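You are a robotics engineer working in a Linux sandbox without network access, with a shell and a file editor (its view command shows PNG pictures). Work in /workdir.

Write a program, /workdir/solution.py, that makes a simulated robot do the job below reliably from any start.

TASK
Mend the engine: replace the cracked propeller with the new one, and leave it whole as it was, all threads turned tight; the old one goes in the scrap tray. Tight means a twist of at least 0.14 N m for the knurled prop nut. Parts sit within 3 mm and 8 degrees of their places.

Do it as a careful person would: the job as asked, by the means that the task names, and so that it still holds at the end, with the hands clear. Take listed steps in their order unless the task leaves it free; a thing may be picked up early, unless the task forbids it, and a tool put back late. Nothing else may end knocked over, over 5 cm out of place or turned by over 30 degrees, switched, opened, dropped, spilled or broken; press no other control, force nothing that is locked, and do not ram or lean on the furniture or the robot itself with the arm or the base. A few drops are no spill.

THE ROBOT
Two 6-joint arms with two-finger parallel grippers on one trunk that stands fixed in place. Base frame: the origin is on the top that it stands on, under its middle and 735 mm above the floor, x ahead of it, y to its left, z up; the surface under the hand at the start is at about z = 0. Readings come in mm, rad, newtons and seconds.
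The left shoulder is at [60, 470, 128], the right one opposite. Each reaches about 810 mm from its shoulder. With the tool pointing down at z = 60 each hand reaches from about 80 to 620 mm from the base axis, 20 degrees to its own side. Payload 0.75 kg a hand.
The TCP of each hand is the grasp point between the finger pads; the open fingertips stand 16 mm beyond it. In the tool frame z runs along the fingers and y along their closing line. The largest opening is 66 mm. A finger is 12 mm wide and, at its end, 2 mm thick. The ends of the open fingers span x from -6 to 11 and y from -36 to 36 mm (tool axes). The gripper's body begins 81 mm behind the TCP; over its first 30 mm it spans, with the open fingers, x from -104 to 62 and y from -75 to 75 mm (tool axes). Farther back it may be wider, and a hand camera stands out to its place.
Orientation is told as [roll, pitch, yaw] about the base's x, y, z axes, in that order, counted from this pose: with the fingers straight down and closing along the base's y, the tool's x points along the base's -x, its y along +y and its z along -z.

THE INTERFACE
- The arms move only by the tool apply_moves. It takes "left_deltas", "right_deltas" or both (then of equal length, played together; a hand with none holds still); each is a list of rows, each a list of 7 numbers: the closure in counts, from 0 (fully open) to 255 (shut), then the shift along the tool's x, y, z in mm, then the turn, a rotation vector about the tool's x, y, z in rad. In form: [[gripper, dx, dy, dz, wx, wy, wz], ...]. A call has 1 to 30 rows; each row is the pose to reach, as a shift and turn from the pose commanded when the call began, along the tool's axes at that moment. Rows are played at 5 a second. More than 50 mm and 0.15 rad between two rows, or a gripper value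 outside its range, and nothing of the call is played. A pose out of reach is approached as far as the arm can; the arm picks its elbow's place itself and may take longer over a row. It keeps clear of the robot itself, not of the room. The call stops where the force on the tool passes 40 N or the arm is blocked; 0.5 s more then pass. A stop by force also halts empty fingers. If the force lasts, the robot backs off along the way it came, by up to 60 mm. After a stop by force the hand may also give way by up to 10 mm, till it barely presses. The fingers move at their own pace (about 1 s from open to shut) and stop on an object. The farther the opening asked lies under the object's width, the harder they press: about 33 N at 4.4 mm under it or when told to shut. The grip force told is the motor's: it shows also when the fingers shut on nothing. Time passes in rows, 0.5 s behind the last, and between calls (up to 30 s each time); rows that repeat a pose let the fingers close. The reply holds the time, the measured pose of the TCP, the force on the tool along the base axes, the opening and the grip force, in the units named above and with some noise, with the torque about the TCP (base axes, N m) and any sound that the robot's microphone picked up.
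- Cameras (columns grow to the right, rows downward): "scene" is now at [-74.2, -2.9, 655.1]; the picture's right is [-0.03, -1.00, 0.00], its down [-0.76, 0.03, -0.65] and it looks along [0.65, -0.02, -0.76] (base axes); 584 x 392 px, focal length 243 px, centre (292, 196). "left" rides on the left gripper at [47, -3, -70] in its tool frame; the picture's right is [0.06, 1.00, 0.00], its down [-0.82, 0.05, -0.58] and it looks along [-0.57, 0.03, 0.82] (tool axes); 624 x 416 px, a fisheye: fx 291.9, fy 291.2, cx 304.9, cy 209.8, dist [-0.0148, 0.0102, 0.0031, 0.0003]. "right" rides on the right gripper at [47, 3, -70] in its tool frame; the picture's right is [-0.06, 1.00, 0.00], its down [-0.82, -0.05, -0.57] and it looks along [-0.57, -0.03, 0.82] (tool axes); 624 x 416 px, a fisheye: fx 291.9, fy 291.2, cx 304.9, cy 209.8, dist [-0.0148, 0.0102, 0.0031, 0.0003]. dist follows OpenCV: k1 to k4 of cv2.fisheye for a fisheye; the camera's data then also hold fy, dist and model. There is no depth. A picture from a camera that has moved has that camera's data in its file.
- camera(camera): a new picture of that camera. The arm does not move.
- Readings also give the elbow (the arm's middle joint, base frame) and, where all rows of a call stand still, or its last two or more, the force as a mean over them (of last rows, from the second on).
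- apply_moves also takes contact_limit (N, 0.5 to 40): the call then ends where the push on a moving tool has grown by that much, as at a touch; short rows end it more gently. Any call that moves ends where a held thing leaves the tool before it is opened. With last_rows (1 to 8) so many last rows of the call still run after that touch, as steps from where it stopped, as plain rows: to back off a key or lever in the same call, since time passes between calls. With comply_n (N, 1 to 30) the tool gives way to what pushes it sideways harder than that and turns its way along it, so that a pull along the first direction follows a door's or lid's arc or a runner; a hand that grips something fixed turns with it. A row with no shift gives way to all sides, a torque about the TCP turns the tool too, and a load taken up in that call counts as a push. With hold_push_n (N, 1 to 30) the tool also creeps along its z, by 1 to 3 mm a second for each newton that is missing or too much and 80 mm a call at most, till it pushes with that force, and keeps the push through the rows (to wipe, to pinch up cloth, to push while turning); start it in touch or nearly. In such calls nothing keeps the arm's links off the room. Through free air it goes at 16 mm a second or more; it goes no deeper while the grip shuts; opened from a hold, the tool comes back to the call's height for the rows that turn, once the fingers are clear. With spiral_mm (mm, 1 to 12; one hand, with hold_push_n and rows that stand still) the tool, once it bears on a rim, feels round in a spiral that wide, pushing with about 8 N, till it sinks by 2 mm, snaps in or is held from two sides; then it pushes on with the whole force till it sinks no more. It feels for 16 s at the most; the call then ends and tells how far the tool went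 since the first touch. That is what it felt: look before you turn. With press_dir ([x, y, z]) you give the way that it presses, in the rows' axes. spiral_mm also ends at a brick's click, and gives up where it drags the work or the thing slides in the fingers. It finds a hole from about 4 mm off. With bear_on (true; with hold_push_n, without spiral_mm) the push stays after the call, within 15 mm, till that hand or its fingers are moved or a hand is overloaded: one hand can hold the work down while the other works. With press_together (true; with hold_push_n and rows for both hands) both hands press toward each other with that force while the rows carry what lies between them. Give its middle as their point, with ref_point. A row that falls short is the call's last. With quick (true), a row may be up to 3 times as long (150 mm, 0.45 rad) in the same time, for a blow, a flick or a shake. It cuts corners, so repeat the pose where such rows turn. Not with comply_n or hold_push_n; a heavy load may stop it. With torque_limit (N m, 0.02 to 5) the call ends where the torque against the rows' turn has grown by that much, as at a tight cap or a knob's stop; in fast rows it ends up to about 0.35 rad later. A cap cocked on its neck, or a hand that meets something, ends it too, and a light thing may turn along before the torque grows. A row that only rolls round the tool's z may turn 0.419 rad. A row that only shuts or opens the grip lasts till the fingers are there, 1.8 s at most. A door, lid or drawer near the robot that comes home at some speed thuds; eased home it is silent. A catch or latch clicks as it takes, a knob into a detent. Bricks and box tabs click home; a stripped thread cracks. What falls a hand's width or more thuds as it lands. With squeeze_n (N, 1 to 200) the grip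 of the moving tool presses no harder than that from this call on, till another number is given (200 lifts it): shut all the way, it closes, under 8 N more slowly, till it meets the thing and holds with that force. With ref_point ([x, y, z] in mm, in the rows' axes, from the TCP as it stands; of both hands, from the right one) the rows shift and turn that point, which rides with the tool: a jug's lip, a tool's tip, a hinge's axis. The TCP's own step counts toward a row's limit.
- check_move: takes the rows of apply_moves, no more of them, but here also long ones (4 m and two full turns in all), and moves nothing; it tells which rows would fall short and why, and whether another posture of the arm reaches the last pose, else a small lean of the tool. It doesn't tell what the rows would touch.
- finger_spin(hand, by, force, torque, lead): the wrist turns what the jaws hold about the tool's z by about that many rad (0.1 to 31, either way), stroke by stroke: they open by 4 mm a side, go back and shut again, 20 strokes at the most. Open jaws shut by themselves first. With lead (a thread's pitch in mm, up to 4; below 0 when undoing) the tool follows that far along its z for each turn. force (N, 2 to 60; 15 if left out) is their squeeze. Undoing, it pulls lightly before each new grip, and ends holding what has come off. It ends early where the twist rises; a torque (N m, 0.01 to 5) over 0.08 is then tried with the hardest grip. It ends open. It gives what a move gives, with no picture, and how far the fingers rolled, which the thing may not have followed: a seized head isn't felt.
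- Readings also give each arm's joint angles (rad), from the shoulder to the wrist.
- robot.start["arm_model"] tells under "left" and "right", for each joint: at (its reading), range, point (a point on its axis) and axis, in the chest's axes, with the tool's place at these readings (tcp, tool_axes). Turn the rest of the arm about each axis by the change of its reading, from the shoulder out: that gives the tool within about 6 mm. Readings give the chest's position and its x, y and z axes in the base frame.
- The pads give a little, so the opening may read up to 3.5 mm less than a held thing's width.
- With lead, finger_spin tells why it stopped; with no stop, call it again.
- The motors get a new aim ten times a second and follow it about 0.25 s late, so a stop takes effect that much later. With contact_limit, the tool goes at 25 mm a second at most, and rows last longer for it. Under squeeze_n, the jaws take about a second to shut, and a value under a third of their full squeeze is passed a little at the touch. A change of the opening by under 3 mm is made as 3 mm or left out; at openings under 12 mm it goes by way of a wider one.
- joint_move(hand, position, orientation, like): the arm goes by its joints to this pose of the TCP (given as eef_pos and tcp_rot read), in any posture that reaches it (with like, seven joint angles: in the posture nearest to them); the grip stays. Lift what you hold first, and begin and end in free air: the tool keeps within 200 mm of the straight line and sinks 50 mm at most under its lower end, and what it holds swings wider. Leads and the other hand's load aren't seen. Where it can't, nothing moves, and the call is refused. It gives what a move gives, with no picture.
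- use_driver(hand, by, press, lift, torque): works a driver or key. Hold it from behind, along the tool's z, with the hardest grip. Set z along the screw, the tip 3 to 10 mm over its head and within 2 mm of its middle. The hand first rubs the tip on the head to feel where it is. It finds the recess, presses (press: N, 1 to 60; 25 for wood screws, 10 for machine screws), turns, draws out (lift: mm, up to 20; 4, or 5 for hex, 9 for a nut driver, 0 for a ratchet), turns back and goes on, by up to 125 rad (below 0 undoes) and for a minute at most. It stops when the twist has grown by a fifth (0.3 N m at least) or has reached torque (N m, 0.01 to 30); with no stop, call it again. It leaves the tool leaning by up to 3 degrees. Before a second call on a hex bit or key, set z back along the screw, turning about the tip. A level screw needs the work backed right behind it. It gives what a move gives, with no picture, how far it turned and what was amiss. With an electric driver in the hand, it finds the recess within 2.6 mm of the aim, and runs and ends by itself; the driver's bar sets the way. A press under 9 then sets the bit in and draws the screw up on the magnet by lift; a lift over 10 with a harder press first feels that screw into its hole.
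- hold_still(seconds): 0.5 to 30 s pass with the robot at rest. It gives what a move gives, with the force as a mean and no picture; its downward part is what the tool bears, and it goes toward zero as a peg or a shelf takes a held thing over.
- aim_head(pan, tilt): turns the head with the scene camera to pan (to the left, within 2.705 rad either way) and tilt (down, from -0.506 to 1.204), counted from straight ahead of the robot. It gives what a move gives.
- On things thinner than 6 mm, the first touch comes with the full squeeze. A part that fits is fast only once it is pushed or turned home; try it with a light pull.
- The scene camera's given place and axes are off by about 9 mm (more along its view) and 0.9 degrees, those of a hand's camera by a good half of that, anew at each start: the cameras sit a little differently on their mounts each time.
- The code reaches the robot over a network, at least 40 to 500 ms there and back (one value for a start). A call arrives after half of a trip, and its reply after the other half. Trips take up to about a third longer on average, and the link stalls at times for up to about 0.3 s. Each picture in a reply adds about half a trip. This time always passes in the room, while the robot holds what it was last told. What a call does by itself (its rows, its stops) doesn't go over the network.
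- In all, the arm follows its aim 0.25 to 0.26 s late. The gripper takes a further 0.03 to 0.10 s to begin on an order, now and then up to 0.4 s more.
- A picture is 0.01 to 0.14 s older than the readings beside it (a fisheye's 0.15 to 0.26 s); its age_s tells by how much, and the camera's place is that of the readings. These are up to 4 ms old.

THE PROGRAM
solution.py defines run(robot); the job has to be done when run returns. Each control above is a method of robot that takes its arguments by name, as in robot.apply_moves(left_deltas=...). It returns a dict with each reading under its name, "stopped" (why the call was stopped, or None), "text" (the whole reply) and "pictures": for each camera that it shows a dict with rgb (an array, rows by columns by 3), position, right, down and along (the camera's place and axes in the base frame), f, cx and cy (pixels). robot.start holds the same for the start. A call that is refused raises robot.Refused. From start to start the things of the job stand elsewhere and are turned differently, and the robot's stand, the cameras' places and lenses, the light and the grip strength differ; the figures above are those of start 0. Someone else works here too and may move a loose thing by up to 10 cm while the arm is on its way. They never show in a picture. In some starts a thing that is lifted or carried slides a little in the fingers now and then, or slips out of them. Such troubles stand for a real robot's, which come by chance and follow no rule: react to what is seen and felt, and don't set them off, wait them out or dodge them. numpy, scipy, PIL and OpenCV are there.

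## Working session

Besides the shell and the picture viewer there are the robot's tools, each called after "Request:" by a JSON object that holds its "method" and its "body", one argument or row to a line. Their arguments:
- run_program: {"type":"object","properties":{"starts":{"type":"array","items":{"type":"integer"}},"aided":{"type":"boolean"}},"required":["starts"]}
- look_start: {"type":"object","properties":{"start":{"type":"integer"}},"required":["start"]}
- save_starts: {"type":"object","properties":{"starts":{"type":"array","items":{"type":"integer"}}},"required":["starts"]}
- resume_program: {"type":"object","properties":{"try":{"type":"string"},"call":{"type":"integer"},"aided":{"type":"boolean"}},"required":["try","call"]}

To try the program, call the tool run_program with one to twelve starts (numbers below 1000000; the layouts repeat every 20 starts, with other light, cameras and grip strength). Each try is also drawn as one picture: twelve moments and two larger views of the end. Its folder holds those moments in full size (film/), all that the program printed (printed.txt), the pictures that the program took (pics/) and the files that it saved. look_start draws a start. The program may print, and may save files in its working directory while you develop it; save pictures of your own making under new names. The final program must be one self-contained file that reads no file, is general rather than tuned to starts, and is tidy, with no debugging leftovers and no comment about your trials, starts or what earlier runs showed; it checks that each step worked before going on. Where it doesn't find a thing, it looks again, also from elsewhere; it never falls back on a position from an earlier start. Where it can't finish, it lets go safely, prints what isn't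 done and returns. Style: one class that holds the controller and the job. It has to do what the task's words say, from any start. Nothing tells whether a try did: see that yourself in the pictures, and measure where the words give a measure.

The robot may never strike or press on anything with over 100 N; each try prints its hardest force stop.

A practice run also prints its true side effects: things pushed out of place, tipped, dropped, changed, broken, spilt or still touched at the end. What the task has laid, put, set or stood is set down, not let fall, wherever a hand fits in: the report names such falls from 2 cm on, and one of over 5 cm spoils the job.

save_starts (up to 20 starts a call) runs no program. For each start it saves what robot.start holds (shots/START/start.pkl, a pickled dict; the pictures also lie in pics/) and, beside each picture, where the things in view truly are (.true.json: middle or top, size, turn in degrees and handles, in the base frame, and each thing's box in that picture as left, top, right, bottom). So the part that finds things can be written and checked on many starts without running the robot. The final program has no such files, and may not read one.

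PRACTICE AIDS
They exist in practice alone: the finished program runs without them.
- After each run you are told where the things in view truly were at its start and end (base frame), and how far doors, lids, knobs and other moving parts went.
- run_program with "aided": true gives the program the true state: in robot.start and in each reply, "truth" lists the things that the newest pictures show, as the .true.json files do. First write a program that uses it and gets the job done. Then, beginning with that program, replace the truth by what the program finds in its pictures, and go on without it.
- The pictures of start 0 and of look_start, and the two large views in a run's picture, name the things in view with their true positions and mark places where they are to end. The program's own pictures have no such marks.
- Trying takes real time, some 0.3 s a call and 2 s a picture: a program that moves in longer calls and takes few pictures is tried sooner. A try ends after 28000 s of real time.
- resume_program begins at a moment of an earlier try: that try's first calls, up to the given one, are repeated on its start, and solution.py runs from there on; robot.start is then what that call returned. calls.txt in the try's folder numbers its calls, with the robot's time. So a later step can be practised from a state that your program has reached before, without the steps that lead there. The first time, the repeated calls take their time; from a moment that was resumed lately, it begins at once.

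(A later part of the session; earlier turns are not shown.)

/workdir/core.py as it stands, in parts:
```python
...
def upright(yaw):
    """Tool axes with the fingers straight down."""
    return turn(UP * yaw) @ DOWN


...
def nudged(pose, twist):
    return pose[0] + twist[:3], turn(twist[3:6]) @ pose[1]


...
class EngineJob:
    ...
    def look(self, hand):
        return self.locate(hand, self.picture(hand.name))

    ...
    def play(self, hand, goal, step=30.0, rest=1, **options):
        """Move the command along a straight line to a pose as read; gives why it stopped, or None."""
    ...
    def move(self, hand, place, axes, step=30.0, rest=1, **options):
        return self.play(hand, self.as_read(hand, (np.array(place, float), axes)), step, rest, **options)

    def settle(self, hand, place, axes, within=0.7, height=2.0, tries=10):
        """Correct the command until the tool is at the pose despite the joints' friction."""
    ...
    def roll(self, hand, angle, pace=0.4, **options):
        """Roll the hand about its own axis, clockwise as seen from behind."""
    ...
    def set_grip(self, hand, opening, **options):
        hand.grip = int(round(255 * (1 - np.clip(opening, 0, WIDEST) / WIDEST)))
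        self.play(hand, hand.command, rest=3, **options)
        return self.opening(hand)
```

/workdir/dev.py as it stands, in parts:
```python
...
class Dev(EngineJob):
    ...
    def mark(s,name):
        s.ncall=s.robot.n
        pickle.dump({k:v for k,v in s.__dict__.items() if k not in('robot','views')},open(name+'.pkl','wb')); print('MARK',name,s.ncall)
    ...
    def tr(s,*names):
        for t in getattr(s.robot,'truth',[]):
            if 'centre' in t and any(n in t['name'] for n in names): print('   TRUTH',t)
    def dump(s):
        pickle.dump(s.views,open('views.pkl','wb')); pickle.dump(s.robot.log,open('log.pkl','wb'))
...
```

```bash
cd /workdir; cat dev.py; echo ------; cat solution.py; echo -----; cat vw.py; cat mont.py; ls runs
```

```text
import sys,pickle,os,time
sys.path.insert(0,'/workdir')
from core import *
import core
np.set_printoptions(suppress=True,precision=2,linewidth=170)
class Spy:
    def __init__(s,robot,n=0): s._r=robot; s.n=n; s.start=robot.start; s.Refused=robot.Refused; s.log=[]; s.verbose=True
    def __getattr__(s,k):
        f=getattr(s._r,k)
        def g(**a):
            o=f(**a); s.n+=1
            if 'truth' in o: s.truth=o['truth']
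            s.log.append((s.n,k,a,{x:y for x,y in o.items() if x!='pictures'}))
            if s.verbose and k!='camera':
                h=a.get('hand') or ('left' if 'left_deltas' in a else 'right')
                extra=[l for l in o['text'].split('\n') if not l.startswith(('left','right','chest','head','clock'))]
                opt={x:y for x,y in a.items() if 'deltas' not in x}
                print(f"  #{s.n} {k[:5]} {h[0]} {o[h+'_eef_pos']} {o[h+'_tcp_rot']} F{o[h+'_force']} Tz{o[h+'_ft_torque'][2]} op{o[h+'_opening']} g{o[h+'_grip_force']}",opt or '',o['stopped'] or '',extra or '')
            return o
        return g
class Dev(EngineJob):
    def __init__(s,robot,resume=None):
        if resume:
            s.__dict__.update(pickle.load(open('/workdir/runs/'+resume+'.pkl','rb'))); s.robot=Spy(robot,s.ncall); s.views=[]
        else:
            super().__init__(Spy(robot)); s.views=[]
    def mark(s,name):
        s.ncall=s.robot.n
        pickle.dump({k:v for k,v in s.__dict__.items() if k not in('robot','views')},open(name+'.pkl','wb')); print('MARK',name,s.ncall)
    def locate(s,hand,view):
        v=super().locate(hand,view)
        s.views.append(Record(**{k:x for k,x in vars(v).items() if k not in('masks','mat_layers')},hand=hand.name,n=s.robot.n,now={k:x for k,x in s.now.items() if k!='pictures'},holding=hand.holding))
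        print(f' view{len(s.views)-1} #{s.robot.n} {hand.name} sup {v.support} surprise',v.surprise[:3],np.degrees(v.surprise[3:]),'tool',v.tool[0],np.degrees(turn_vector(v.tool[1]@DOWN)))
        return v
    def tr(s,*names):
        for t in getattr(s.robot,'truth',[]):
            if 'centre' in t and any(n in t['name'] for n in names): print('   TRUTH',t)
    def dump(s):
        pickle.dump(s.views,open('views.pkl','wb')); pickle.dump(s.robot.log,open('log.pkl','wb'))
    def boot(s):
        st=s.robot.start
        print('board',s.find_board(view_of(st['pictures']['scene'])),s.board[0],np.degrees(turn_vector(s.board[1])))
        for n,h in s.hands.items():
            v=view_of(st['pictures'][n]); print(s.calibrate_mount(h,v),twist_between(h.nominal,h.mount)); s.locate(h,v)
------
import sys; sys.path.insert(0,'/workdir')
from dev import *
def run(robot):
    j=Dev(robot,'007_start0/c'); L,R=j.hands['left'],j.hands['right']
    try:
        j.roll(R,np.pi)
        for i in range(5):
            j.settle(R,[-40,0,147+i*1.0],upright(-np.pi/2),within=1,height=3,tries=4)
            j.set_grip(R,0); 
            j.roll(R,-np.pi); j.look(R);  j.tr('nut'); j.roll(R,-np.pi/2)
            j.set_grip(R,34)
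            j.roll(R,np.pi/2); j.look(R); j.tr('nut','washer','cracked','stand'); j.mark('d%d'%i); j.roll(R,np.pi)
    finally: j.dump()
-----
import sys
from dev import *
from mont import mont
def views(run):
    import glob
    return pickle.load(open(glob.glob(f'/workdir/runs/{int(run):03d}_*/views.pkl')[0],'rb'))
def img(v,g=0.8,label=None):
    im=np.ascontiguousarray(np.uint8(255*(v.rgb[::-1,::-1,::-1]/255.)**g))
    return im
if __name__=='__main__':
    V=views(sys.argv[1]); ids=eval(sys.argv[2]); sc=float(sys.argv[3]) if len(sys.argv)>3 else 1
    crop=eval(sys.argv[4]) if len(sys.argv)>4 else (0,0,624,416)
    ims=[]
    for i in ids:
        im=np.ascontiguousarray(img(V[i])[crop[1]:crop[3],crop[0]:crop[2]]); im=cv2.resize(im,None,fx=sc,fy=sc,interpolation=cv2.INTER_CUBIC if sc>1 else cv2.INTER_AREA); cv2.putText(im,str(i),(3,16),0,0.6,(0,255,255),2); ims.append(im)
    mont(ims,max(1,min(len(ims),1400//ims[0].shape[1])))
import sys,cv2,numpy as np,glob
def mont(files,cols=2,scale=1.0,rot=True,out='/tmp/m.png',crop=None):
    ims=[]
    for f in files:
        im=cv2.imread(f) if isinstance(f,str) else f
        if isinstance(f,str) and rot and ('left' in f or 'right' in f): im=cv2.rotate(im,cv2.ROTATE_180)
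        if crop: im=im[crop[1]:crop[3],crop[0]:crop[2]]
        im=cv2.resize(im,None,fx=scale,fy=scale,interpolation=cv2.INTER_CUBIC if scale>1 else cv2.INTER_AREA)
        if isinstance(f,str): cv2.putText(im,f.split('/')[-1][:-4],(3,14),0,0.5,(0,255,255),1)
        ims.append(im)
    H=max(i.shape[0] for i in ims);W=max(i.shape[1] for i in ims)
    ims=[cv2.copyMakeBorder(i,0,H-i.shape[0],0,W-i.shape[1],0) for i in ims]
    while len(ims)%cols: ims.append(ims[0]*0)
    cv2.imwrite(out,np.vstack([np.hstack(ims[i:i+cols]) for i in range(0,len(ims),cols)]))
if __name__=='__main__':
    import argparse
    a=argparse.ArgumentParser();a.add_argument('f',nargs='+');a.add_argument('-c',type=int,default=2);a.add_argument('-s',type=float,default=1);a.add_argument('-n',action='store_true');a.add_argument('-o',default='/tmp/m.png');a.add_argument('-x',type=int,nargs=4)
    a=a.parse_args();mont(a.f,a.c,a.s,not a.n,a.o,a.x)
002_start1
003_start0
004_start0
005_start0
006_start0
007_start0
008_start0
```

View /workdir/start0/pics/000_scene.png

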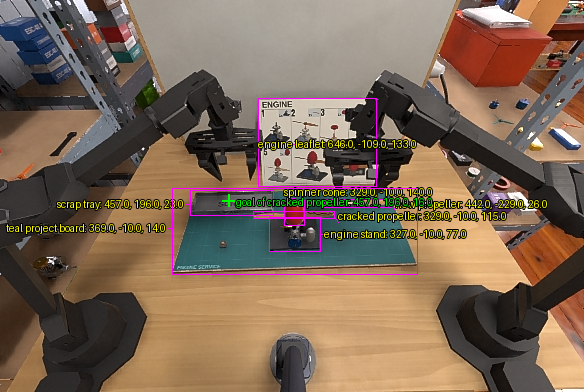

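```bash
cd /workdir; ls runs/008_start0 runs/008_start0/film | head -60; tail -30 runs/008_start0/printed.txt | cut -c1-260; python vw.py 8 "[0,1,8,9]"; cat shots/0/pics/*scene*.true.json | head -c 3000
```

```text
runs/008_start0:
calls.txt
d0.pkl
d1.pkl
d2.pkl
d3.pkl
d4.pkl
film
film.png
log.pkl
pics
printed.txt
solution.py
views.pkl

runs/008_start0/film:
00_90s.png
01_96s.png
02_101s.png
03_107s.png
04_113s.png
05_121s.png
06_129s.png
07_137s.png
08_145s.png
09_154s.png
10_162s.png
11_168s.png
MARK d2 113
  #114 apply r [328.7, -4.3, 151.4] [0.052, -0.011, -1.55] F[-1.6, -2.0, -1.8] Tz0.02 op34.3 g0.1   
  #115 apply r [329.8, -4.0, 151.1] [0.054, -0.007, -1.555] F[-0.2, 0.5, 0.2] Tz0.0 op21.3 g33.0   
  #116 apply r [329.6, -3.8, 151.6] [-0.053, 0.004, 1.578] F[-4.6, -7.7, -5.5] Tz0.0 op21.3 g33.1   
 view6 #117 right sup 46 surprise [ 0.11 -0.05  0.06] [ 0.    0.01 -0.11] tool [-39.61  -0.01 152.22] [-0.09 -0.32 89.4 ]
   TRUTH {'name': 'knurled prop nut', 'centre': [330.0, -10.0, 136.0], 'size': [24.0, 24.0, 13.0], 'yaw': 156.0, 'tilt': 0, 'foot_top_z': [130.0, 143.0]}
  #118 apply r [329.5, -4.1, 151.9] [0.007, 0.051, -3.138] F[-0.4, -0.1, -0.1] Tz-0.03 op21.3 g32.9   
  #119 apply r [329.4, -4.2, 152.2] [0.007, 0.052, -3.131] F[0.8, 0.5, -0.1] Tz0.01 op34.3 g0.0   
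  #120 apply r [329.1, -4.5, 152.3] [-0.051, 0.009, 1.594] F[-2.2, -4.5, -3.3] Tz0.02 op34.3 g0.1   
 view7 #121 right sup 56 surprise [-0.07  0.08 -0.1 ] [-0.03 -0.01  0.03] tool [-40.2   -0.62 152.82] [-0.22 -0.04 90.37]
   TRUTH {'name': 'engine stand', 'centre': [328.0, -10.0, 77.0], 'size': [150.0, 114.0, 130.0], 'yaw': -88.0, 'tilt': 0, 'foot_top_z': [12.0, 142.0]}
   TRUTH {'name': 'prop washer', 'centre': [330.0, -10.0, 124.0], 'size': [29.0, 29.0, 5.0], 'yaw': -88.0, 'tilt': 0, 'foot_top_z': [121.0, 126.0]}
   TRUTH {'name': 'knurled prop nut', 'centre': [330.0, -10.0, 136.0], 'size': [24.0, 24.0, 13.0], 'yaw': -114.0, 'tilt': 0, 'foot_top_z': [130.0, 143.0]}
   TRUTH {'name': 'cracked propeller', 'centre': [330.0, -10.0, 115.0], 'size': [228.0, 25.0, 12.0], 'yaw': -88.0, 'tilt': 0, 'foot_top_z': [109.0, 121.0]}
MARK d3 121
  #122 apply r [328.7, -4.3, 149.0] [0.049, -0.011, -1.546] F[6.6, 11.4, 2.0] Tz0.0 op34.3 g0.1   
  #123 apply r [329.8, -5.5, 149.4] [0.051, -0.012, -1.553] F[0.5, 1.1, -0.9] Tz-0.02 op21.3 g33.1   
  #124 apply r [329.3, -3.5, 150.1] [-0.052, 0.003, 1.576] F[-2.1, -5.3, -3.5] Tz0.03 op21.3 g33.2   
 view8 #125 right sup 44 surprise [ 0.02 -0.01  0.08] [ 0.05  0.   -0.01] tool [-39.96   0.36 150.71] [ 0.   -0.34 89.29]
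   TRUTH {'name': 'knurled prop nut', 'centre': [329.0, -11.0, 137.0], 'size': [24.0, 24.0, 13.0], 'yaw': 66.0, 'tilt': 0, 'foot_top_z': [131.0, 144.0]}
  #126 apply r [327.9, -4.9, 150.7] [0.014, 0.049, -3.136] F[-1.8, -4.0, -0.7] Tz-0.05 op21.3 g32.2   
  #127 apply r [328.0, -4.7, 151.0] [0.012, 0.049, -3.133] F[-1.2, -3.3, -2.0] Tz-0.02 op34.3 g0.0   
  #128 apply r [328.4, -3.9, 151.1] [-0.051, 0.009, 1.595] F[2.2, 6.3, 0.9] Tz0.01 op34.3 g0.1   
 view9 #129 right sup 54 surprise [-0.   -0.01  0.03] [-0.   -0.    0.04] tool [-40.87  -0.05 151.73] [-0.19 -0.07 90.45]
   TRUTH {'name': 'engine stand', 'centre': [327.0, -11.0, 77.0], 'size': [150.0, 114.0, 130.0], 'yaw': -89.0, 'tilt': 0, 'foot_top_z': [12.0, 142.0]}
   TRUTH {'name': 'prop washer', 'centre': [329.0, -11.0, 124.0], 'size': [29.0, 29.0, 5.0], 'yaw': -89.0, 'tilt': 0, 'foot_top_z': [121.0, 126.0]}
   TRUTH {'name': 'knurled prop nut', 'centre': [329.0, -11.0, 137.0], 'size': [24.0, 24.0, 13.0], 'yaw': 156.0, 'tilt': 0, 'foot_top_z': [131.0, 144.0]}
   TRUTH {'name': 'cracked propeller', 'centre': [329.0, -11.0, 115.0], 'size': [228.0, 25.0, 12.0], 'yaw': -89.0, 'tilt': 0, 'foot_top_z': [109.0, 121.0]}
MARK d4 129
  #130 apply r [328.0, -4.5, 152.6] [0.049, -0.012, -1.545] F[-0.4, -2.6, -1.0] Tz-0.01 op34.3 g0.1   
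{"time_s": 0.0, "things": [{"name": "engine stand", "centre": [327.0, -10.0, 77.0], "size": [150.0, 114.0, 130.0], "yaw": -89.0, "tilt": 0, "foot_top_z": [12.0, 142.0], "box": [269, 217, 320, 251]}, {"name": "new propeller", "centre": [442.0, -229.0, 26.0], "size": [228.0, 25.0, 12.0], "yaw": -89.0, "tilt": 0, "foot_top_z": [20.0, 32.0], "box": [324, 199, 391, 207]}, {"name": "spinner cone", "centre": [329.0, -10.0, 140.0], "size": [56.0, 56.0, 67.0], "yaw": -89.0, "tilt": 0, "foot_top_z": [106.0, 173.0], "box": [284, 200, 304, 225]}, {"name": "cracked propeller", "centre": [329.0, -10.0, 115.0], "size": [228.0, 25.0, 12.0], "yaw": -89.0, "tilt": 0, "foot_top_z": [109.0, 121.0], "box": [253, 211, 334, 218]}, {"name": "scrap tray", "top": [457.0, 196.0, 16.0], "size": [264.0, 79.0], "yaw": -89.0}, {"name": "scrap tray", "centre": [457.0, 196.0, 23.0], "size": [270.0, 85.0, 22.0], "yaw": -89.0, "tilt": 0, "foot_top_z": [12.0, 34.0], "box": [190, 190, 273, 215]}, {"name": "teal project board", "centre": [369.0, -10.0, 14.0], "size": [700.0, 300.0, 27.0], "yaw": -89.0, "tilt": 0, "foot_top_z": [0.0, 27.0], "box": [172, 188, 417, 274]}, {"name": "engine leaflet", "centre": [646.0, -109.0, 133.0], "size": [420.0, 193.0, 265.0], "yaw": -90.0, "tilt": 0, "foot_top_z": [0.0, 265.0], "box": [258, 98, 376, 186]}]}
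```

View /tmp/m.png

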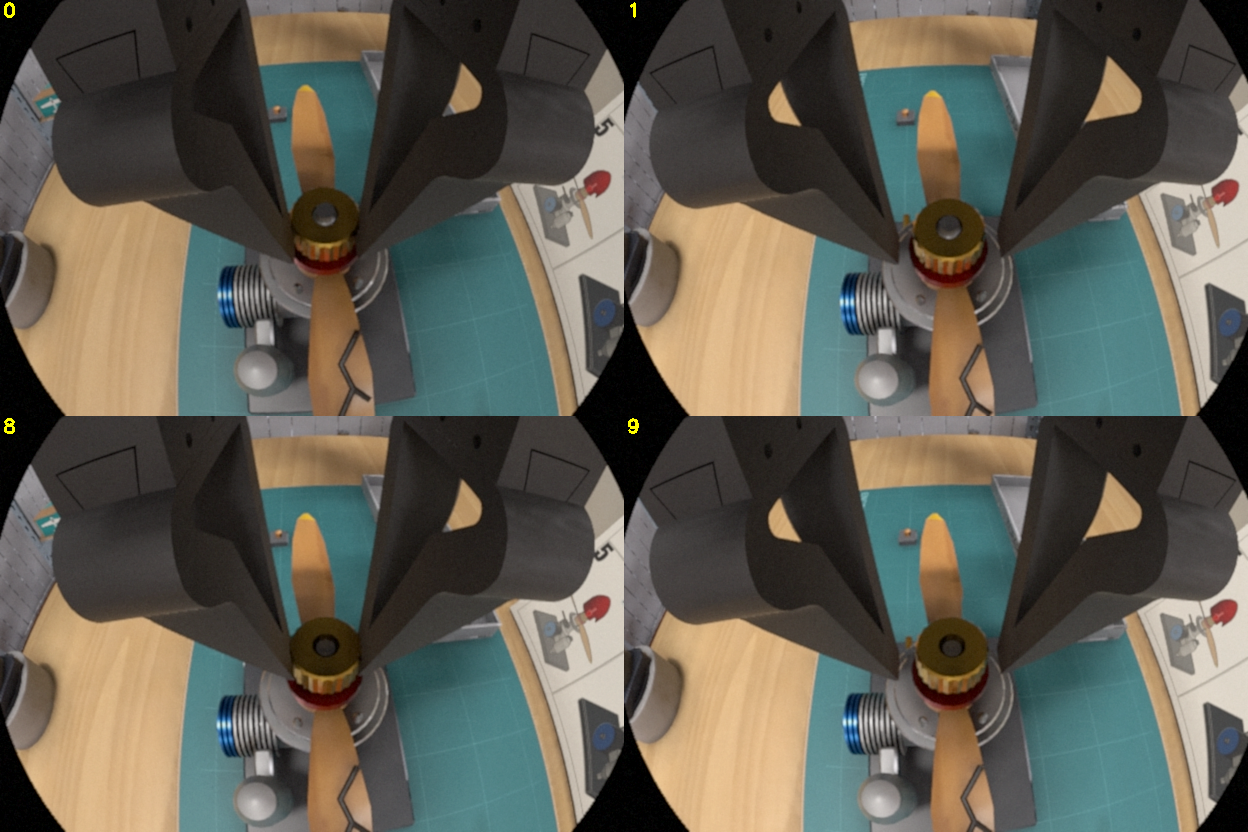

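```bash
cd /workdir; cat > solution.py <<'E'
import sys; sys.path.insert(0,'/workdir')
from dev import *
def run(robot):
    j=Dev(robot,'008_start0/d4'); L,R=j.hands['left'],j.hands['right']
    try:
        j.roll(R,np.pi)
        for i in range(5,14):
            j.settle(R,[-40.5,-0.5,147+i*0.94],upright(-np.pi/2),within=1,height=3,tries=4)
            j.set_grip(R,0); 
            j.roll(R,-np.pi); j.look(R);  j.tr('nut'); j.mark('e%d'%i); j.roll(R,-np.pi/2)
            j.set_grip(R,34)
            j.roll(R,np.pi/2); j.look(R); j.tr('nut','stand'); j.mark('d%d'%i); j.roll(R,np.pi)
    finally: j.dump()
E
```

```text
(no output)
```

Request:
{"method": "resume_program", "body": {
  "try": "008_start0",
  "call": 129,
  "aided": true
}}

```text
start 0: the program ran to its end; ended at 289 s after 85 calls; force stops 0; side effects: none; picture: runs/009_start0/film.png
truly, at the start (base frame, mm): engine stand middle [327.0, -10.0, 77.0], turned -89.0 degrees; new propeller middle [442.0, -229.0, 26.0], turned -89.0 degrees; spinner cone middle [329.0, -10.0, 140.0], turned -89.0 degrees; cracked propeller middle [329.0, -10.0, 115.0], turned -89.0 degrees; scrap tray top [457.0, 196.0, 16.0], turned -89.0 degrees; scrap tray middle [457.0, 196.0, 23.0], turned -89.0 degrees; teal project board middle [369.0, -10.0, 14.0], turned -89.0 degrees; engine leaflet middle [646.0, -109.0, 133.0], turned -90.0 degrees
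truly, at the end (base frame, mm): engine stand middle [328.0, -11.0, 77.0], turned -89.0 degrees; new propeller middle [442.0, -229.0, 26.0], turned -89.0 degrees; prop washer middle [329.0, -10.0, 124.0], turned -88.0 degrees; knurled prop nut middle [329.0, -11.0, 140.0], turned 67.0 degrees; spinner cone middle [303.0, -287.0, 46.0], turned -90.0 degrees; cracked propeller middle [329.0, -11.0, 115.0], turned -89.0 degrees; scrap tray top [457.0, 196.0, 16.0], turned -89.0 degrees; teal project board middle [369.0, -10.0, 14.0], turned -89.0 degrees; scrap tray middle [457.0, 196.0, 23.0], turned -89.0 degrees; engine leaflet middle [646.0, -109.0, 133.0], turned -90.0 degrees
8] F[3.9, 7.9, 2.4] Tz-0.05 op21.3 g33.1   
 view14 #201 right sup 44 surprise [-0.17  0.04  0.15] [0.04 0.02 0.03] tool [-40.24  -0.87 155.35] [-0.04 -0.5  89.52]
   TRUTH {'name': 'knurled prop nut', 'centre': [329.0, -11.0, 140.0], 'size': [24.0, 24.0, 13.0], 'yaw': 68.0, 'tilt': 1, 'foot_top_z': [134.0, 147.0]}
MARK e12 201
  #202 apply r [329.4, -5.0, 155.1] [0.002, 0.056, -3.135] F[-0.9, -1.3, -0.8] Tz0.0 op21.3 g33.2   
  #203 apply r [328.1, -5.8, 155.8] [0.007, 0.053, -3.126] F[-3.5, -8.1, -3.2] Tz-0.04 op34.3 g0.0   
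  #204 apply r [328.6, -5.5, 155.7] [-0.054, 0.005, 1.593] F[1.3, 1.2, -0.5] Tz0.01 op34.3 g0.0   
 view15 #205 right sup 56 surprise [ 0.03  0.04 -0.05] [ 0.01  0.02 -0.03] tool [-40.73  -1.63 156.2 ] [-0.12 -0.39 90.35]
   TRUTH {'name': 'engine stand', 'centre': [328.0, -11.0, 77.0], 'size': [150.0, 114.0, 130.0], 'yaw': -89.0, 'tilt': 0, 'foot_top_z': [12.0, 142.0]}
   TRUTH {'name': 'knurled prop nut', 'centre': [329.0, -11.0, 140.0], 'size': [24.0, 24.0, 13.0], 'yaw': 158.0, 'tilt': 0, 'foot_top_z': [134.0, 147.0]}
MARK d12 205
  #206 apply r [328.4, -4.5, 157.3] [0.054, -0.002, -1.546] F[2.2, 4.9, 1.9] Tz0.0 op34.3 g0.0   
  #207 apply r [329.1, -4.7, 157.1] [0.056, -0.002, -1.555] F[3.0, 5.1, 2.4] Tz0.02 op21.3 g32.5   
  #208 apply r [328.7, -4.7, 157.2] [-0.057, -0.003, 1.578] F[3.6, 4.8, 4.8] Tz-0.02 op21.3 g33.0   
 view16 #209 right sup 48 surprise [ 0.18 -0.22  0.06] [ 0.01 -0.07  0.03] tool [-40.43  -1.04 157.75] [ 0.02 -0.91 89.5 ]
   TRUTH {'name': 'knurled prop nut', 'centre': [329.0, -10.0, 140.0], 'size': [24.0, 24.0, 13.0], 'yaw': -23.0, 'tilt': 1, 'foot_top_z': [134.0, 147.0]}
MARK e13 209
  #210 apply r [329.1, -5.0, 157.2] [-0.004, 0.057, -3.136] F[-0.4, -3.9, 0.0] Tz0.02 op21.3 g33.5   
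  #211 apply r [329.0, -5.0, 157.1] [-0.002, 0.058, -3.131] F[0.6, 2.3, 1.3] Tz-0.02 op34.3 g0.1   
  #212 apply r [328.1, -6.2, 157.5] [-0.054, 0.003, 1.59] F[-1.1, -2.2, 0.6] Tz-0.01 op34.3 g0.0   
 view17 #213 right sup 51 surprise [-0.16  0.08  0.02] [-0.07  0.06  0.03] tool [-41.23  -2.45 158.08] [-0.1  -0.43 90.24]
   TRUTH {'name': 'engine stand', 'centre': [328.0, -11.0, 77.0], 'size': [150.0, 114.0, 130.0], 'yaw': -89.0, 'tilt': 0, 'foot_top_z': [12.0, 142.0]}
   TRUTH {'name': 'knurled prop nut', 'centre': [329.0, -11.0, 140.0], 'size': [24.0, 24.0, 13.0], 'yaw': 67.0, 'tilt': 0, 'foot_top_z': [134.0, 147.0]}
MARK d13 213
  #214 apply r [328.1, -4.9, 159.3] [0.056, 0.002, -1.55] F[2.6, 4.2, 3.4] Tz0.0 op34.3 g0.0
```

```bash
cd /workdir; grep -E "nut|heard|MARK" runs/009_start0/printed.txt | cut -c1-200; python vw.py 9 "[1,3,5,7,9,17]" 1.6 "(200,120,450,340)"
```

```text
   TRUTH {'name': 'knurled prop nut', 'centre': [330.0, -11.0, 138.0], 'size': [24.0, 24.0, 13.0], 'yaw': -24.0, 'tilt': 0, 'foot_top_z': [132.0, 145.0]}
MARK e5 133
   TRUTH {'name': 'knurled prop nut', 'centre': [330.0, -11.0, 138.0], 'size': [24.0, 24.0, 13.0], 'yaw': 66.0, 'tilt': 0, 'foot_top_z': [132.0, 145.0]}
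MARK d5 137
   TRUTH {'name': 'knurled prop nut', 'centre': [329.0, -11.0, 139.0], 'size': [24.0, 24.0, 13.0], 'yaw': -114.0, 'tilt': 0, 'foot_top_z': [132.0, 146.0]}
MARK e6 144
   TRUTH {'name': 'knurled prop nut', 'centre': [329.0, -11.0, 139.0], 'size': [24.0, 24.0, 13.0], 'yaw': -24.0, 'tilt': 0, 'foot_top_z': [133.0, 146.0]}
MARK d6 148
   TRUTH {'name': 'knurled prop nut', 'centre': [330.0, -11.0, 140.0], 'size': [24.0, 24.0, 13.0], 'yaw': 156.0, 'tilt': 0, 'foot_top_z': [133.0, 146.0]}
MARK e7 154
   TRUTH {'name': 'knurled prop nut', 'centre': [330.0, -11.0, 140.0], 'size': [24.0, 24.0, 13.0], 'yaw': -114.0, 'tilt': 0, 'foot_top_z': [134.0, 147.0]}
MARK d7 158
   TRUTH {'name': 'knurled prop nut', 'centre': [329.0, -11.0, 143.0], 'size': [24.0, 24.0, 13.0], 'yaw': 66.0, 'tilt': 1, 'foot_top_z': [136.0, 150.0]}
MARK e8 162
   TRUTH {'name': 'knurled prop nut', 'centre': [330.0, -10.0, 140.0], 'size': [24.0, 24.0, 13.0], 'yaw': 157.0, 'tilt': 0, 'foot_top_z': [134.0, 147.0]}
MARK d8 166
   TRUTH {'name': 'knurled prop nut', 'centre': [330.0, -10.0, 141.0], 'size': [24.0, 24.0, 13.0], 'yaw': -22.0, 'tilt': 1, 'foot_top_z': [134.0, 147.0]}
MARK e9 174
   TRUTH {'name': 'knurled prop nut', 'centre': [329.0, -11.0, 140.0], 'size': [24.0, 24.0, 13.0], 'yaw': 68.0, 'tilt': 0, 'foot_top_z': [134.0, 147.0]}
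MARK d9 178
   TRUTH {'name': 'knurled prop nut', 'centre': [330.0, -10.0, 140.0], 'size': [24.0, 24.0, 13.0], 'yaw': -113.0, 'tilt': 1, 'foot_top_z': [134.0, 147.0]}
MARK e10 183
   TRUTH {'name': 'knurled prop nut', 'centre': [329.0, -11.0, 140.0], 'size': [24.0, 24.0, 13.0], 'yaw': -21.0, 'tilt': 0, 'foot_top_z': [134.0, 147.0]}
MARK d10 187
   TRUTH {'name': 'knurled prop nut', 'centre': [330.0, -10.0, 141.0], 'size': [24.0, 24.0, 13.0], 'yaw': 158.0, 'tilt': 1, 'foot_top_z': [134.0, 147.0]}
MARK e11 191
   TRUTH {'name': 'knurled prop nut', 'centre': [330.0, -10.0, 140.0], 'size': [24.0, 24.0, 13.0], 'yaw': -112.0, 'tilt': 0, 'foot_top_z': [134.0, 147.0]}
MARK d11 195
   TRUTH {'name': 'knurled prop nut', 'centre': [329.0, -11.0, 140.0], 'size': [24.0, 24.0, 13.0], 'yaw': 68.0, 'tilt': 1, 'foot_top_z': [134.0, 147.0]}
MARK e12 201
   TRUTH {'name': 'knurled prop nut', 'centre': [329.0, -11.0, 140.0], 'size': [24.0, 24.0, 13.0], 'yaw': 158.0, 'tilt': 0, 'foot_top_z': [134.0, 147.0]}
MARK d12 205
   TRUTH {'name': 'knurled prop nut', 'centre': [329.0, -10.0, 140.0], 'size': [24.0, 24.0, 13.0], 'yaw': -23.0, 'tilt': 1, 'foot_top_z': [134.0, 147.0]}
MARK e13 209
   TRUTH {'name': 'knurled prop nut', 'centre': [329.0, -11.0, 140.0], 'size': [24.0, 24.0, 13.0], 'yaw': 67.0, 'tilt': 0, 'foot_top_z': [134.0, 147.0]}
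MARK d13 213
```

View /tmp/m.png

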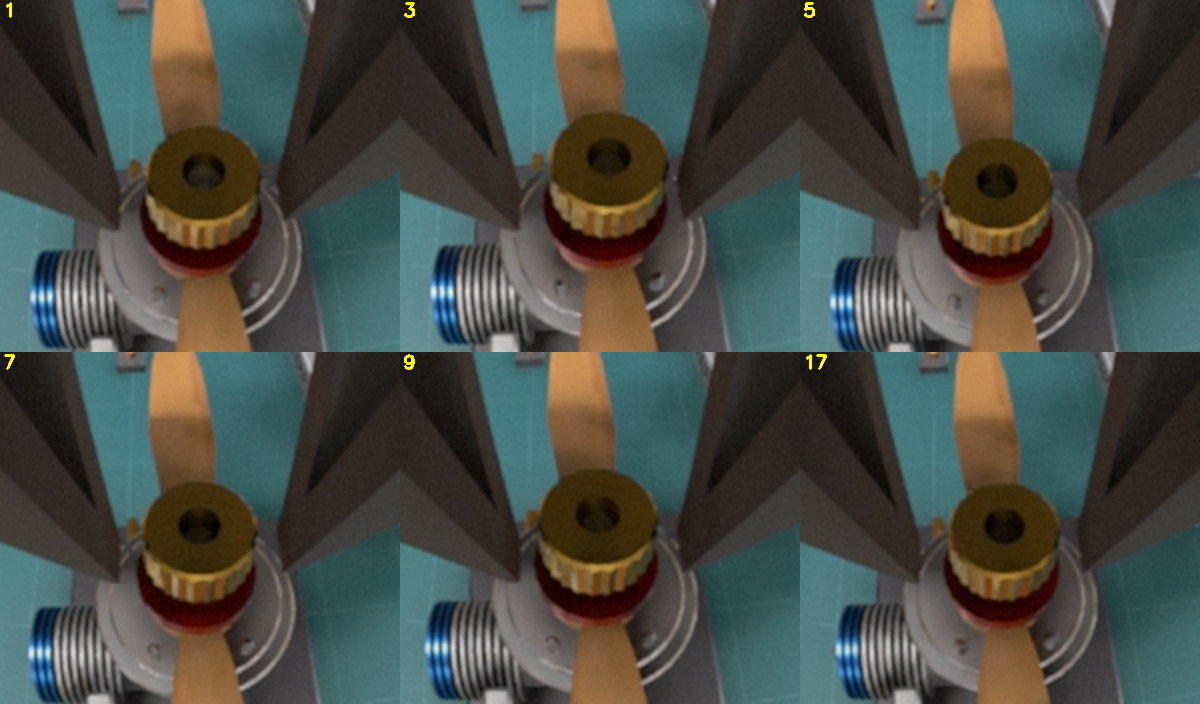

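```bash
cd /workdir; cat runs/005_start0/solution.py; grep -vE "view|TRUTH" runs/005_start0/printed.txt | tail -42 | cut -c1-200
```

```text
import sys; sys.path.insert(0,'/workdir')
from dev import *
def run(robot):
    j=Dev(robot); j.boot(); L,R=j.hands['left'],j.hands['right']
    try:
        j.move(L,[-70,270,260],upright(0))
        j.move(R,[-60,-120,230],upright(0)); j.look(R)
        Y=upright(np.pi/2)
        j.move(R,[-40,-90,210],Y); j.look(R)
        j.move(R,[-40,0,200],Y); j.look(R)
        j.settle(R,[-40,0,200],Y); j.look(R)
        j.move(R,[-40,0,165],Y,step=10); j.settle(R,[-40,0,165],Y); j.look(R)
        j.move(R,[-40,0,132],Y,step=8); j.settle(R,[-40,0,130],Y); j.look(R)
        j.mark('a')
        j.set_grip(R,0); j.look(R); j.tr('cone')
        for i in range(12):
            j.play(R,nudged(R.command,np.r_[0,0,3,0,0,0.]),step=3)
        j.look(R); j.tr('cone','nut','washer','cracked')
        j.move(R,[-40,0,185],Y,step=10); j.look(R); j.tr('cone','nut','washer','cracked')
        j.move(R,[-40,-150,185],Y,step=20); j.look(R)
        j.move(R,[-70,-280,185],Y,step=20)
        j.move(R,[-70,-280,60],Y,step=20); j.settle(R,[-70,-280,55],Y); j.look(R); j.tr('cone')
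        j.move(R,[-70,-280,30],Y,step=3,contact_limit=5); j.look(R); j.tr('cone')
        j.set_grip(R,66); j.move(R,[-70,-280,130],Y,step=15);j.look(R); j.tr('cone')
        j.move(R,[-70,-280,190],Y); j.move(R,[-40,0,175],Y); j.look(R); j.tr('cone','nut','washer','cracked')
        j.mark('b')
        j.move(R,[-40,0,175],upright(0)); j.look(R)
        j.move(R,[-90,0,150],turn([0,-0.7,0])@DOWN); j.look(R)
    finally: j.dump()
  #28 apply r [329.6, -4.0, 124.7] [-0.044, 0.016, 1.59] F[8.4, 11.7, 2.2] Tz0.03 op66.0 g0.1   
  #29 apply r [328.1, -6.3, 128.1] [-0.046, 0.012, 1.59] F[7.8, 14.1, 1.6] Tz0.01 op66.0 g0.0   
  #30 apply r [328.7, -4.7, 131.7] [-0.049, 0.005, 1.59] F[-2.4, -2.2, -3.5] Tz0.01 op66.0 g0.1   
  #31 apply r [328.7, -4.6, 132.0] [-0.049, 0.003, 1.59] F[-1.5, -2.8, -1.2] Tz-0.02 op66.0 g0.1   
  #32 apply r [329.4, -2.8, 135.2] [-0.053, -0.005, 1.59] F[-4.4, -8.9, -3.4] Tz0.0 op66.0 g0.0   
  #33 apply r [329.9, -3.0, 135.2] [-0.054, -0.004, 1.59] F[-1.6, -4.0, -0.3] Tz0.01 op66.0 g0.0   
  #34 apply r [329.3, -3.7, 131.1] [-0.049, 0.005, 1.59] F[-0.4, 0.4, 3.4] Tz-0.01 op66.0 g0.1   
  #35 apply r [328.5, -5.3, 126.8] [-0.046, 0.012, 1.59] F[2.0, 3.6, 3.2] Tz-0.02 op66.0 g0.0   
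MARK a 36
  #37 apply r [329.1, -5.8, 126.3] [-0.045, 0.012, 1.592] F[1.8, 4.9, 4.0] Tz-0.02 op54.9 g33.3   
  #39 apply r [329.1, -5.8, 126.3] [-0.045, 0.012, 1.592] F[-0.6, -2.7, -0.6] Tz0.02 op54.9 g32.9   
  #40 apply r [329.1, -5.8, 126.3] [-0.045, 0.012, 1.592] F[-1.7, -2.7, -4.8] Tz0.01 op54.9 g32.8   
  #41 apply r [328.8, -6.3, 126.3] [-0.044, 0.016, 1.592] F[-4.7, -9.2, -10.1] Tz-0.02 op54.9 g32.8   
  #42 apply r [328.6, -6.7, 132.8] [-0.044, 0.019, 1.592] F[-3.3, -7.8, -2.4] Tz-0.01 op54.9 g33.4   ['heard: pop']
  #43 apply r [328.9, -6.1, 136.5] [-0.046, 0.016, 1.592] F[-5.4, -9.2, -3.5] Tz0.01 op54.9 g32.8   
  #44 apply r [328.7, -6.0, 139.4] [-0.046, 0.016, 1.592] F[-5.2, -9.2, -4.2] Tz0.01 op54.9 g32.9   
  #45 apply r [329.0, -5.6, 145.5] [-0.047, 0.012, 1.59] F[-6.5, -11.9, -3.3] Tz0.01 op54.9 g33.2   
  #46 apply r [328.9, -6.0, 148.1] [-0.046, 0.014, 1.59] F[-5.4, -10.1, -3.9] Tz-0.03 op54.9 g33.0   
  #47 apply r [328.6, -6.1, 149.3] [-0.046, 0.014, 1.59] F[0.1, -0.9, -0.1] Tz-0.01 op54.9 g33.2   
  #48 apply r [328.6, -6.3, 155.5] [-0.047, 0.012, 1.588] F[-6.9, -11.7, -4.0] Tz0.01 op54.9 g32.9   
  #49 apply r [328.4, -6.7, 155.5] [-0.045, 0.014, 1.59] F[-4.3, -7.4, -3.7] Tz0.01 op54.9 g32.5   
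  #50 apply r [328.7, -6.4, 160.7] [-0.047, 0.012, 1.588] F[-7.4, -11.9, -5.1] Tz0.01 op54.9 g33.6   
  #52 apply r [329.5, -4.6, 185.3] [-0.047, 0.01, 1.581] F[-7.6, -13.4, -4.5] Tz0.06 op54.9 g32.9   
  #54 apply r [331.0, -153.7, 180.1] [-0.037, 0.026, 1.592] F[5.9, 8.5, 1.2] Tz-0.02 op54.9 g33.1   
  #56 apply r [305.0, -285.3, 183.7] [-0.039, 0.025, 1.595] F[6.2, 4.4, 1.4] Tz-0.02 op54.9 g33.4   
  #57 apply r [305.8, -283.8, 64.6] [-0.044, 0.005, 1.62] F[0.5, 0.5, 3.4] Tz0.04 op54.9 g32.9   
  #58 apply r [304.3, -286.4, 55.4] [-0.037, 0.017, 1.623] F[-0.4, -1.1, 3.4] Tz-0.04 op54.9 g32.9   
  #59 apply r [304.4, -286.2, 54.8] [-0.04, 0.014, 1.618] F[0.6, 0.7, 2.4] Tz0.0 op54.9 g32.8   
  #60 apply r [304.7, -287.3, 54.3] [-0.042, 0.019, 1.609] F[0.2, -0.7, 3.4] Tz-0.02 op54.9 g32.6   
  #61 apply r [304.3, -287.0, 54.2] [-0.04, 0.016, 1.62] F[-1.3, -0.2, 1.2] Tz0.06 op54.9 g33.1   
  #62 apply r [303.9, -287.4, 54.1] [-0.038, 0.017, 1.62] F[-0.5, 0.7, -0.3] Tz0.08 op54.9 g33.2   
  #63 apply r [303.9, -287.4, 54.0] [-0.037, 0.018, 1.619] F[-1.3, -0.5, -0.3] Tz0.04 op54.9 g32.9   
  #64 apply r [303.5, -287.6, 54.7] [-0.033, 0.021, 1.616] F[-4.5, -3.1, -1.2] Tz0.04 op54.9 g32.7   
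  #65 apply r [304.3, -288.1, 54.9] [-0.036, 0.023, 1.616] F[-1.9, -1.9, 0.1] Tz-0.01 op54.9 g32.7   
  #67 apply r [304.7, -284.6, 33.2] [-0.042, 0.012, 1.616] F[1.9, -0.1, 2.9] Tz0.02 op54.9 g33.3 {'contact_limit': 5}  
  #69 apply r [303.5, -284.2, 32.8] [-0.037, 0.009, 1.623] F[1.1, 0.6, 3.1] Tz0.02 op65.8 g0.1   
  #70 apply r [303.0, -289.9, 124.6] [-0.028, 0.026, 1.606] F[-0.2, -0.2, -4.3] Tz0.0 op65.8 g0.1   
  #72 apply r [304.5, -289.6, 183.9] [-0.032, 0.028, 1.597] F[1.8, 0.0, -4.8] Tz0.03 op65.8 g0.0   
  #73 apply r [327.6, -2.7, 175.6] [-0.045, 0.011, 1.588] F[-7.7, -12.7, -4.6] Tz0.03 op65.8 g0.0   
MARK b 74
  #75 apply r [328.0, -2.9, 173.1] [-0.014, -0.044, 0.017] F[-5.3, -11.0, -5.1] Tz0.03 op65.8 g0.1   
  #77 apply r [275.4, -0.4, 144.8] [-0.019, -0.729, 0.051] F[1.7, 11.0, -1.5] Tz-0.06 op65.8 g0.1   
```

```bash
cd /workdir; cat > solution.py <<'E'
import sys; sys.path.insert(0,'/workdir')
from dev import *
def run(robot):
    j=Dev(robot,'009_start0/d8'); L,R=j.hands['left'],j.hands['right']
    Y=upright(np.pi/2)
    try:
        S=np.array([-40.3,-0.5,0])
        j.settle(R,S+[0,0,151],Y,within=1,height=2,tries=5); j.look(R)
        j.set_grip(R,0); j.look(R); j.tr('nut')
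        j.play(R,nudged(R.command,np.r_[0,0,30,0,0,0.]),step=4); j.look(R); j.tr('nut','washer','stand')
        j.move(R,[5,-235,180],Y); j.look(R)
        j.move(R,[5,-235,55],Y,step=20); j.look(R); j.tr('nut')
        j.move(R,[5,-235,20],Y,step=3,contact_limit=5); j.look(R); j.tr('nut')
        j.set_grip(R,40); j.move(R,[5,-235,90],Y,step=15); j.look(R); j.tr('nut')
        j.move(R,[5,-235,180],Y); j.move(R,S+[0,-40,180],Y); j.look(R)
        j.set_grip(R,44)
        j.move(R,S+[0,3,165],Y); j.settle(R,S+[0,3,165],Y,within=1,height=4,tries=4); j.look(R)
        j.mark('f')
        j.move(R,S+[0,3,143],Y,step=5); j.settle(R,S+[0,3,136],Y,within=1,height=1.5,tries=8); j.look(R)
        j.set_grip(R,0); j.look(R); j.tr('washer','cracked')
        j.play(R,nudged(R.command,np.r_[0,0,40,0,0,0.]),step=4); j.look(R); j.tr('cracked','washer','stand')
        j.move(R,[5,-290,180],Y); j.look(R)
        j.move(R,[5,-290,55],Y,step=20); j.look(R); j.tr('washer')
        j.move(R,[5,-290,20],Y,step=3,contact_limit=5); j.look(R); j.tr('washer')
        j.set_grip(R,44); j.move(R,[5,-290,90],Y,step=15); j.look(R); j.tr('washer')
        j.move(R,[0,-280,200],Y); j.look(R)
        j.mark('g')
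    finally: j.dump()
E
```

```text
(no output)
```

Request:
{"method": "resume_program", "body": {
  "try": "009_start0",
  "call": 166,
  "aided": true
}}

```text
start 0: the program ran to its end; ended at 278 s after 45 calls; force stops 0; side effects: none; picture: runs/010_start0/film.png
truly, at the start (base frame, mm): engine stand middle [327.0, -10.0, 77.0], turned -89.0 degrees; new propeller middle [442.0, -229.0, 26.0], turned -89.0 degrees; spinner cone middle [329.0, -10.0, 140.0], turned -89.0 degrees; cracked propeller middle [329.0, -10.0, 115.0], turned -89.0 degrees; scrap tray top [457.0, 196.0, 16.0], turned -89.0 degrees; scrap tray middle [457.0, 196.0, 23.0], turned -89.0 degrees; teal project board middle [369.0, -10.0, 14.0], turned -89.0 degrees; engine leaflet middle [646.0, -109.0, 133.0], turned -90.0 degrees
truly, at the end (base frame, mm): engine stand middle [328.0, -11.0, 77.0], turned -89.0 degrees; new propeller middle [442.0, -229.0, 26.0], turned -89.0 degrees; prop washer middle [377.0, -302.0, 15.0], turned -89.0 degrees; knurled prop nut middle [377.0, -242.0, 19.0], turned 158.0 degrees; spinner cone middle [303.0, -287.0, 46.0], turned -90.0 degrees; cracked propeller middle [329.0, -11.0, 115.0], turned -89.0 degrees; scrap tray top [457.0, 196.0, 16.0], turned -89.0 degrees; scrap tray middle [457.0, 196.0, 23.0], turned -89.0 degrees; teal project board middle [369.0, -10.0, 14.0], turned -89.0 degrees; engine leaflet middle [646.0, -109.0, 133.0], turned -90.0 degrees
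.78 90.43]
   TRUTH {'name': 'engine stand', 'centre': [328.0, -11.0, 77.0], 'size': [150.0, 114.0, 130.0], 'yaw': -89.0, 'tilt': 0, 'foot_top_z': [12.0, 142.0]}
   TRUTH {'name': 'prop washer', 'centre': [329.0, -12.0, 176.0], 'size': [29.0, 29.0, 5.0], 'yaw': -89.0, 'tilt': 1, 'foot_top_z': [173.0, 179.0]}
   TRUTH {'name': 'cracked propeller', 'centre': [329.0, -11.0, 115.0], 'size': [228.0, 25.0, 12.0], 'yaw': -89.0, 'tilt': 0, 'foot_top_z': [109.0, 121.0]}
  #201 apply r [379.6, -297.5, 178.4] [-0.021, 0.035, 1.598] F[8.2, 4.0, 0.9] Tz0.01 op27.8 g32.8   
 view12 #202 right sup 61 surprise [-0.36 -0.14 -0.02] [ 0.14 -0.04  0.03] tool [   4.97 -289.74  178.5 ] [ 0.71  0.87 90.08]
  #203 apply r [379.1, -294.7, 58.2] [-0.037, 0.021, 1.616] F[0.2, 0.5, 3.1] Tz-0.01 op27.8 g33.4   
 view13 #204 right sup 44 surprise [ 0.05  0.16 -0.21] [-0.03  0.04 -0.11] tool [   5.1  -288.07   58.22] [ 0.23 -0.33 90.05]
   TRUTH {'name': 'prop washer', 'centre': [378.0, -301.0, 47.0], 'size': [29.0, 29.0, 5.0], 'yaw': -89.0, 'tilt': 1, 'foot_top_z': [44.0, 50.0]}
  #205 apply r [378.2, -295.3, 27.9] [-0.035, 0.02, 1.626] F[-0.4, -0.8, 4.7] Tz-0.04 op27.8 g32.6 {'contact_limit': 5} stopped in row 13 (right hand): the force on the tool changed by as much as was asked; the commanded pose now lies on the row's line, as far along as the tool got ["stopped in row 13 (right hand): the force on the tool changed by as much as was asked; the commanded pose now lies on the row's line, as far along as the tool got"]
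 view14 #206 right sup 31 surprise [ 0.02 -0.03  0.26] [ 0.02 -0.03  0.03] tool [   4.45 -289.13   28.25] [ 0.21 -0.3  90.44]
   TRUTH {'name': 'prop washer', 'centre': [377.0, -302.0, 17.0], 'size': [29.0, 29.0, 5.0], 'yaw': -89.0, 'tilt': 1, 'foot_top_z': [14.0, 20.0]}
  #207 apply r [378.8, -295.3, 28.1] [-0.039, 0.019, 1.628] F[-0.7, -1.1, -0.9] Tz0.04 op43.7 g0.1   
  #208 apply r [376.7, -298.1, 81.6] [-0.021, 0.036, 1.615] F[-0.1, 0.0, -3.8] Tz0.0 op43.7 g0.1   
 view15 #209 right sup 63 surprise [-0.1   0.13 -0.04] [-0.02  0.01 -0.05] tool [   2.32 -290.92   81.79] [ 0.38  1.03 90.16]
   TRUTH {'name': 'prop washer', 'centre': [377.0, -302.0, 15.0], 'size': [29.0, 29.0, 5.0], 'yaw': -89.0, 'tilt': 0, 'foot_top_z': [12.0, 17.0]}
  #210 apply r [374.9, -287.9, 191.2] [-0.028, 0.04, 1.595] F[1.3, -0.8, -3.4] Tz0.02 op43.7 g0.1   
 view16 #211 right sup 85 surprise [ 0.07 -0.03  0.12] [-0.07 -0.01  0.  ] tool [   0.3  -280.04  191.33] [ 0.1   0.98 89.91]
MARK g 211
```

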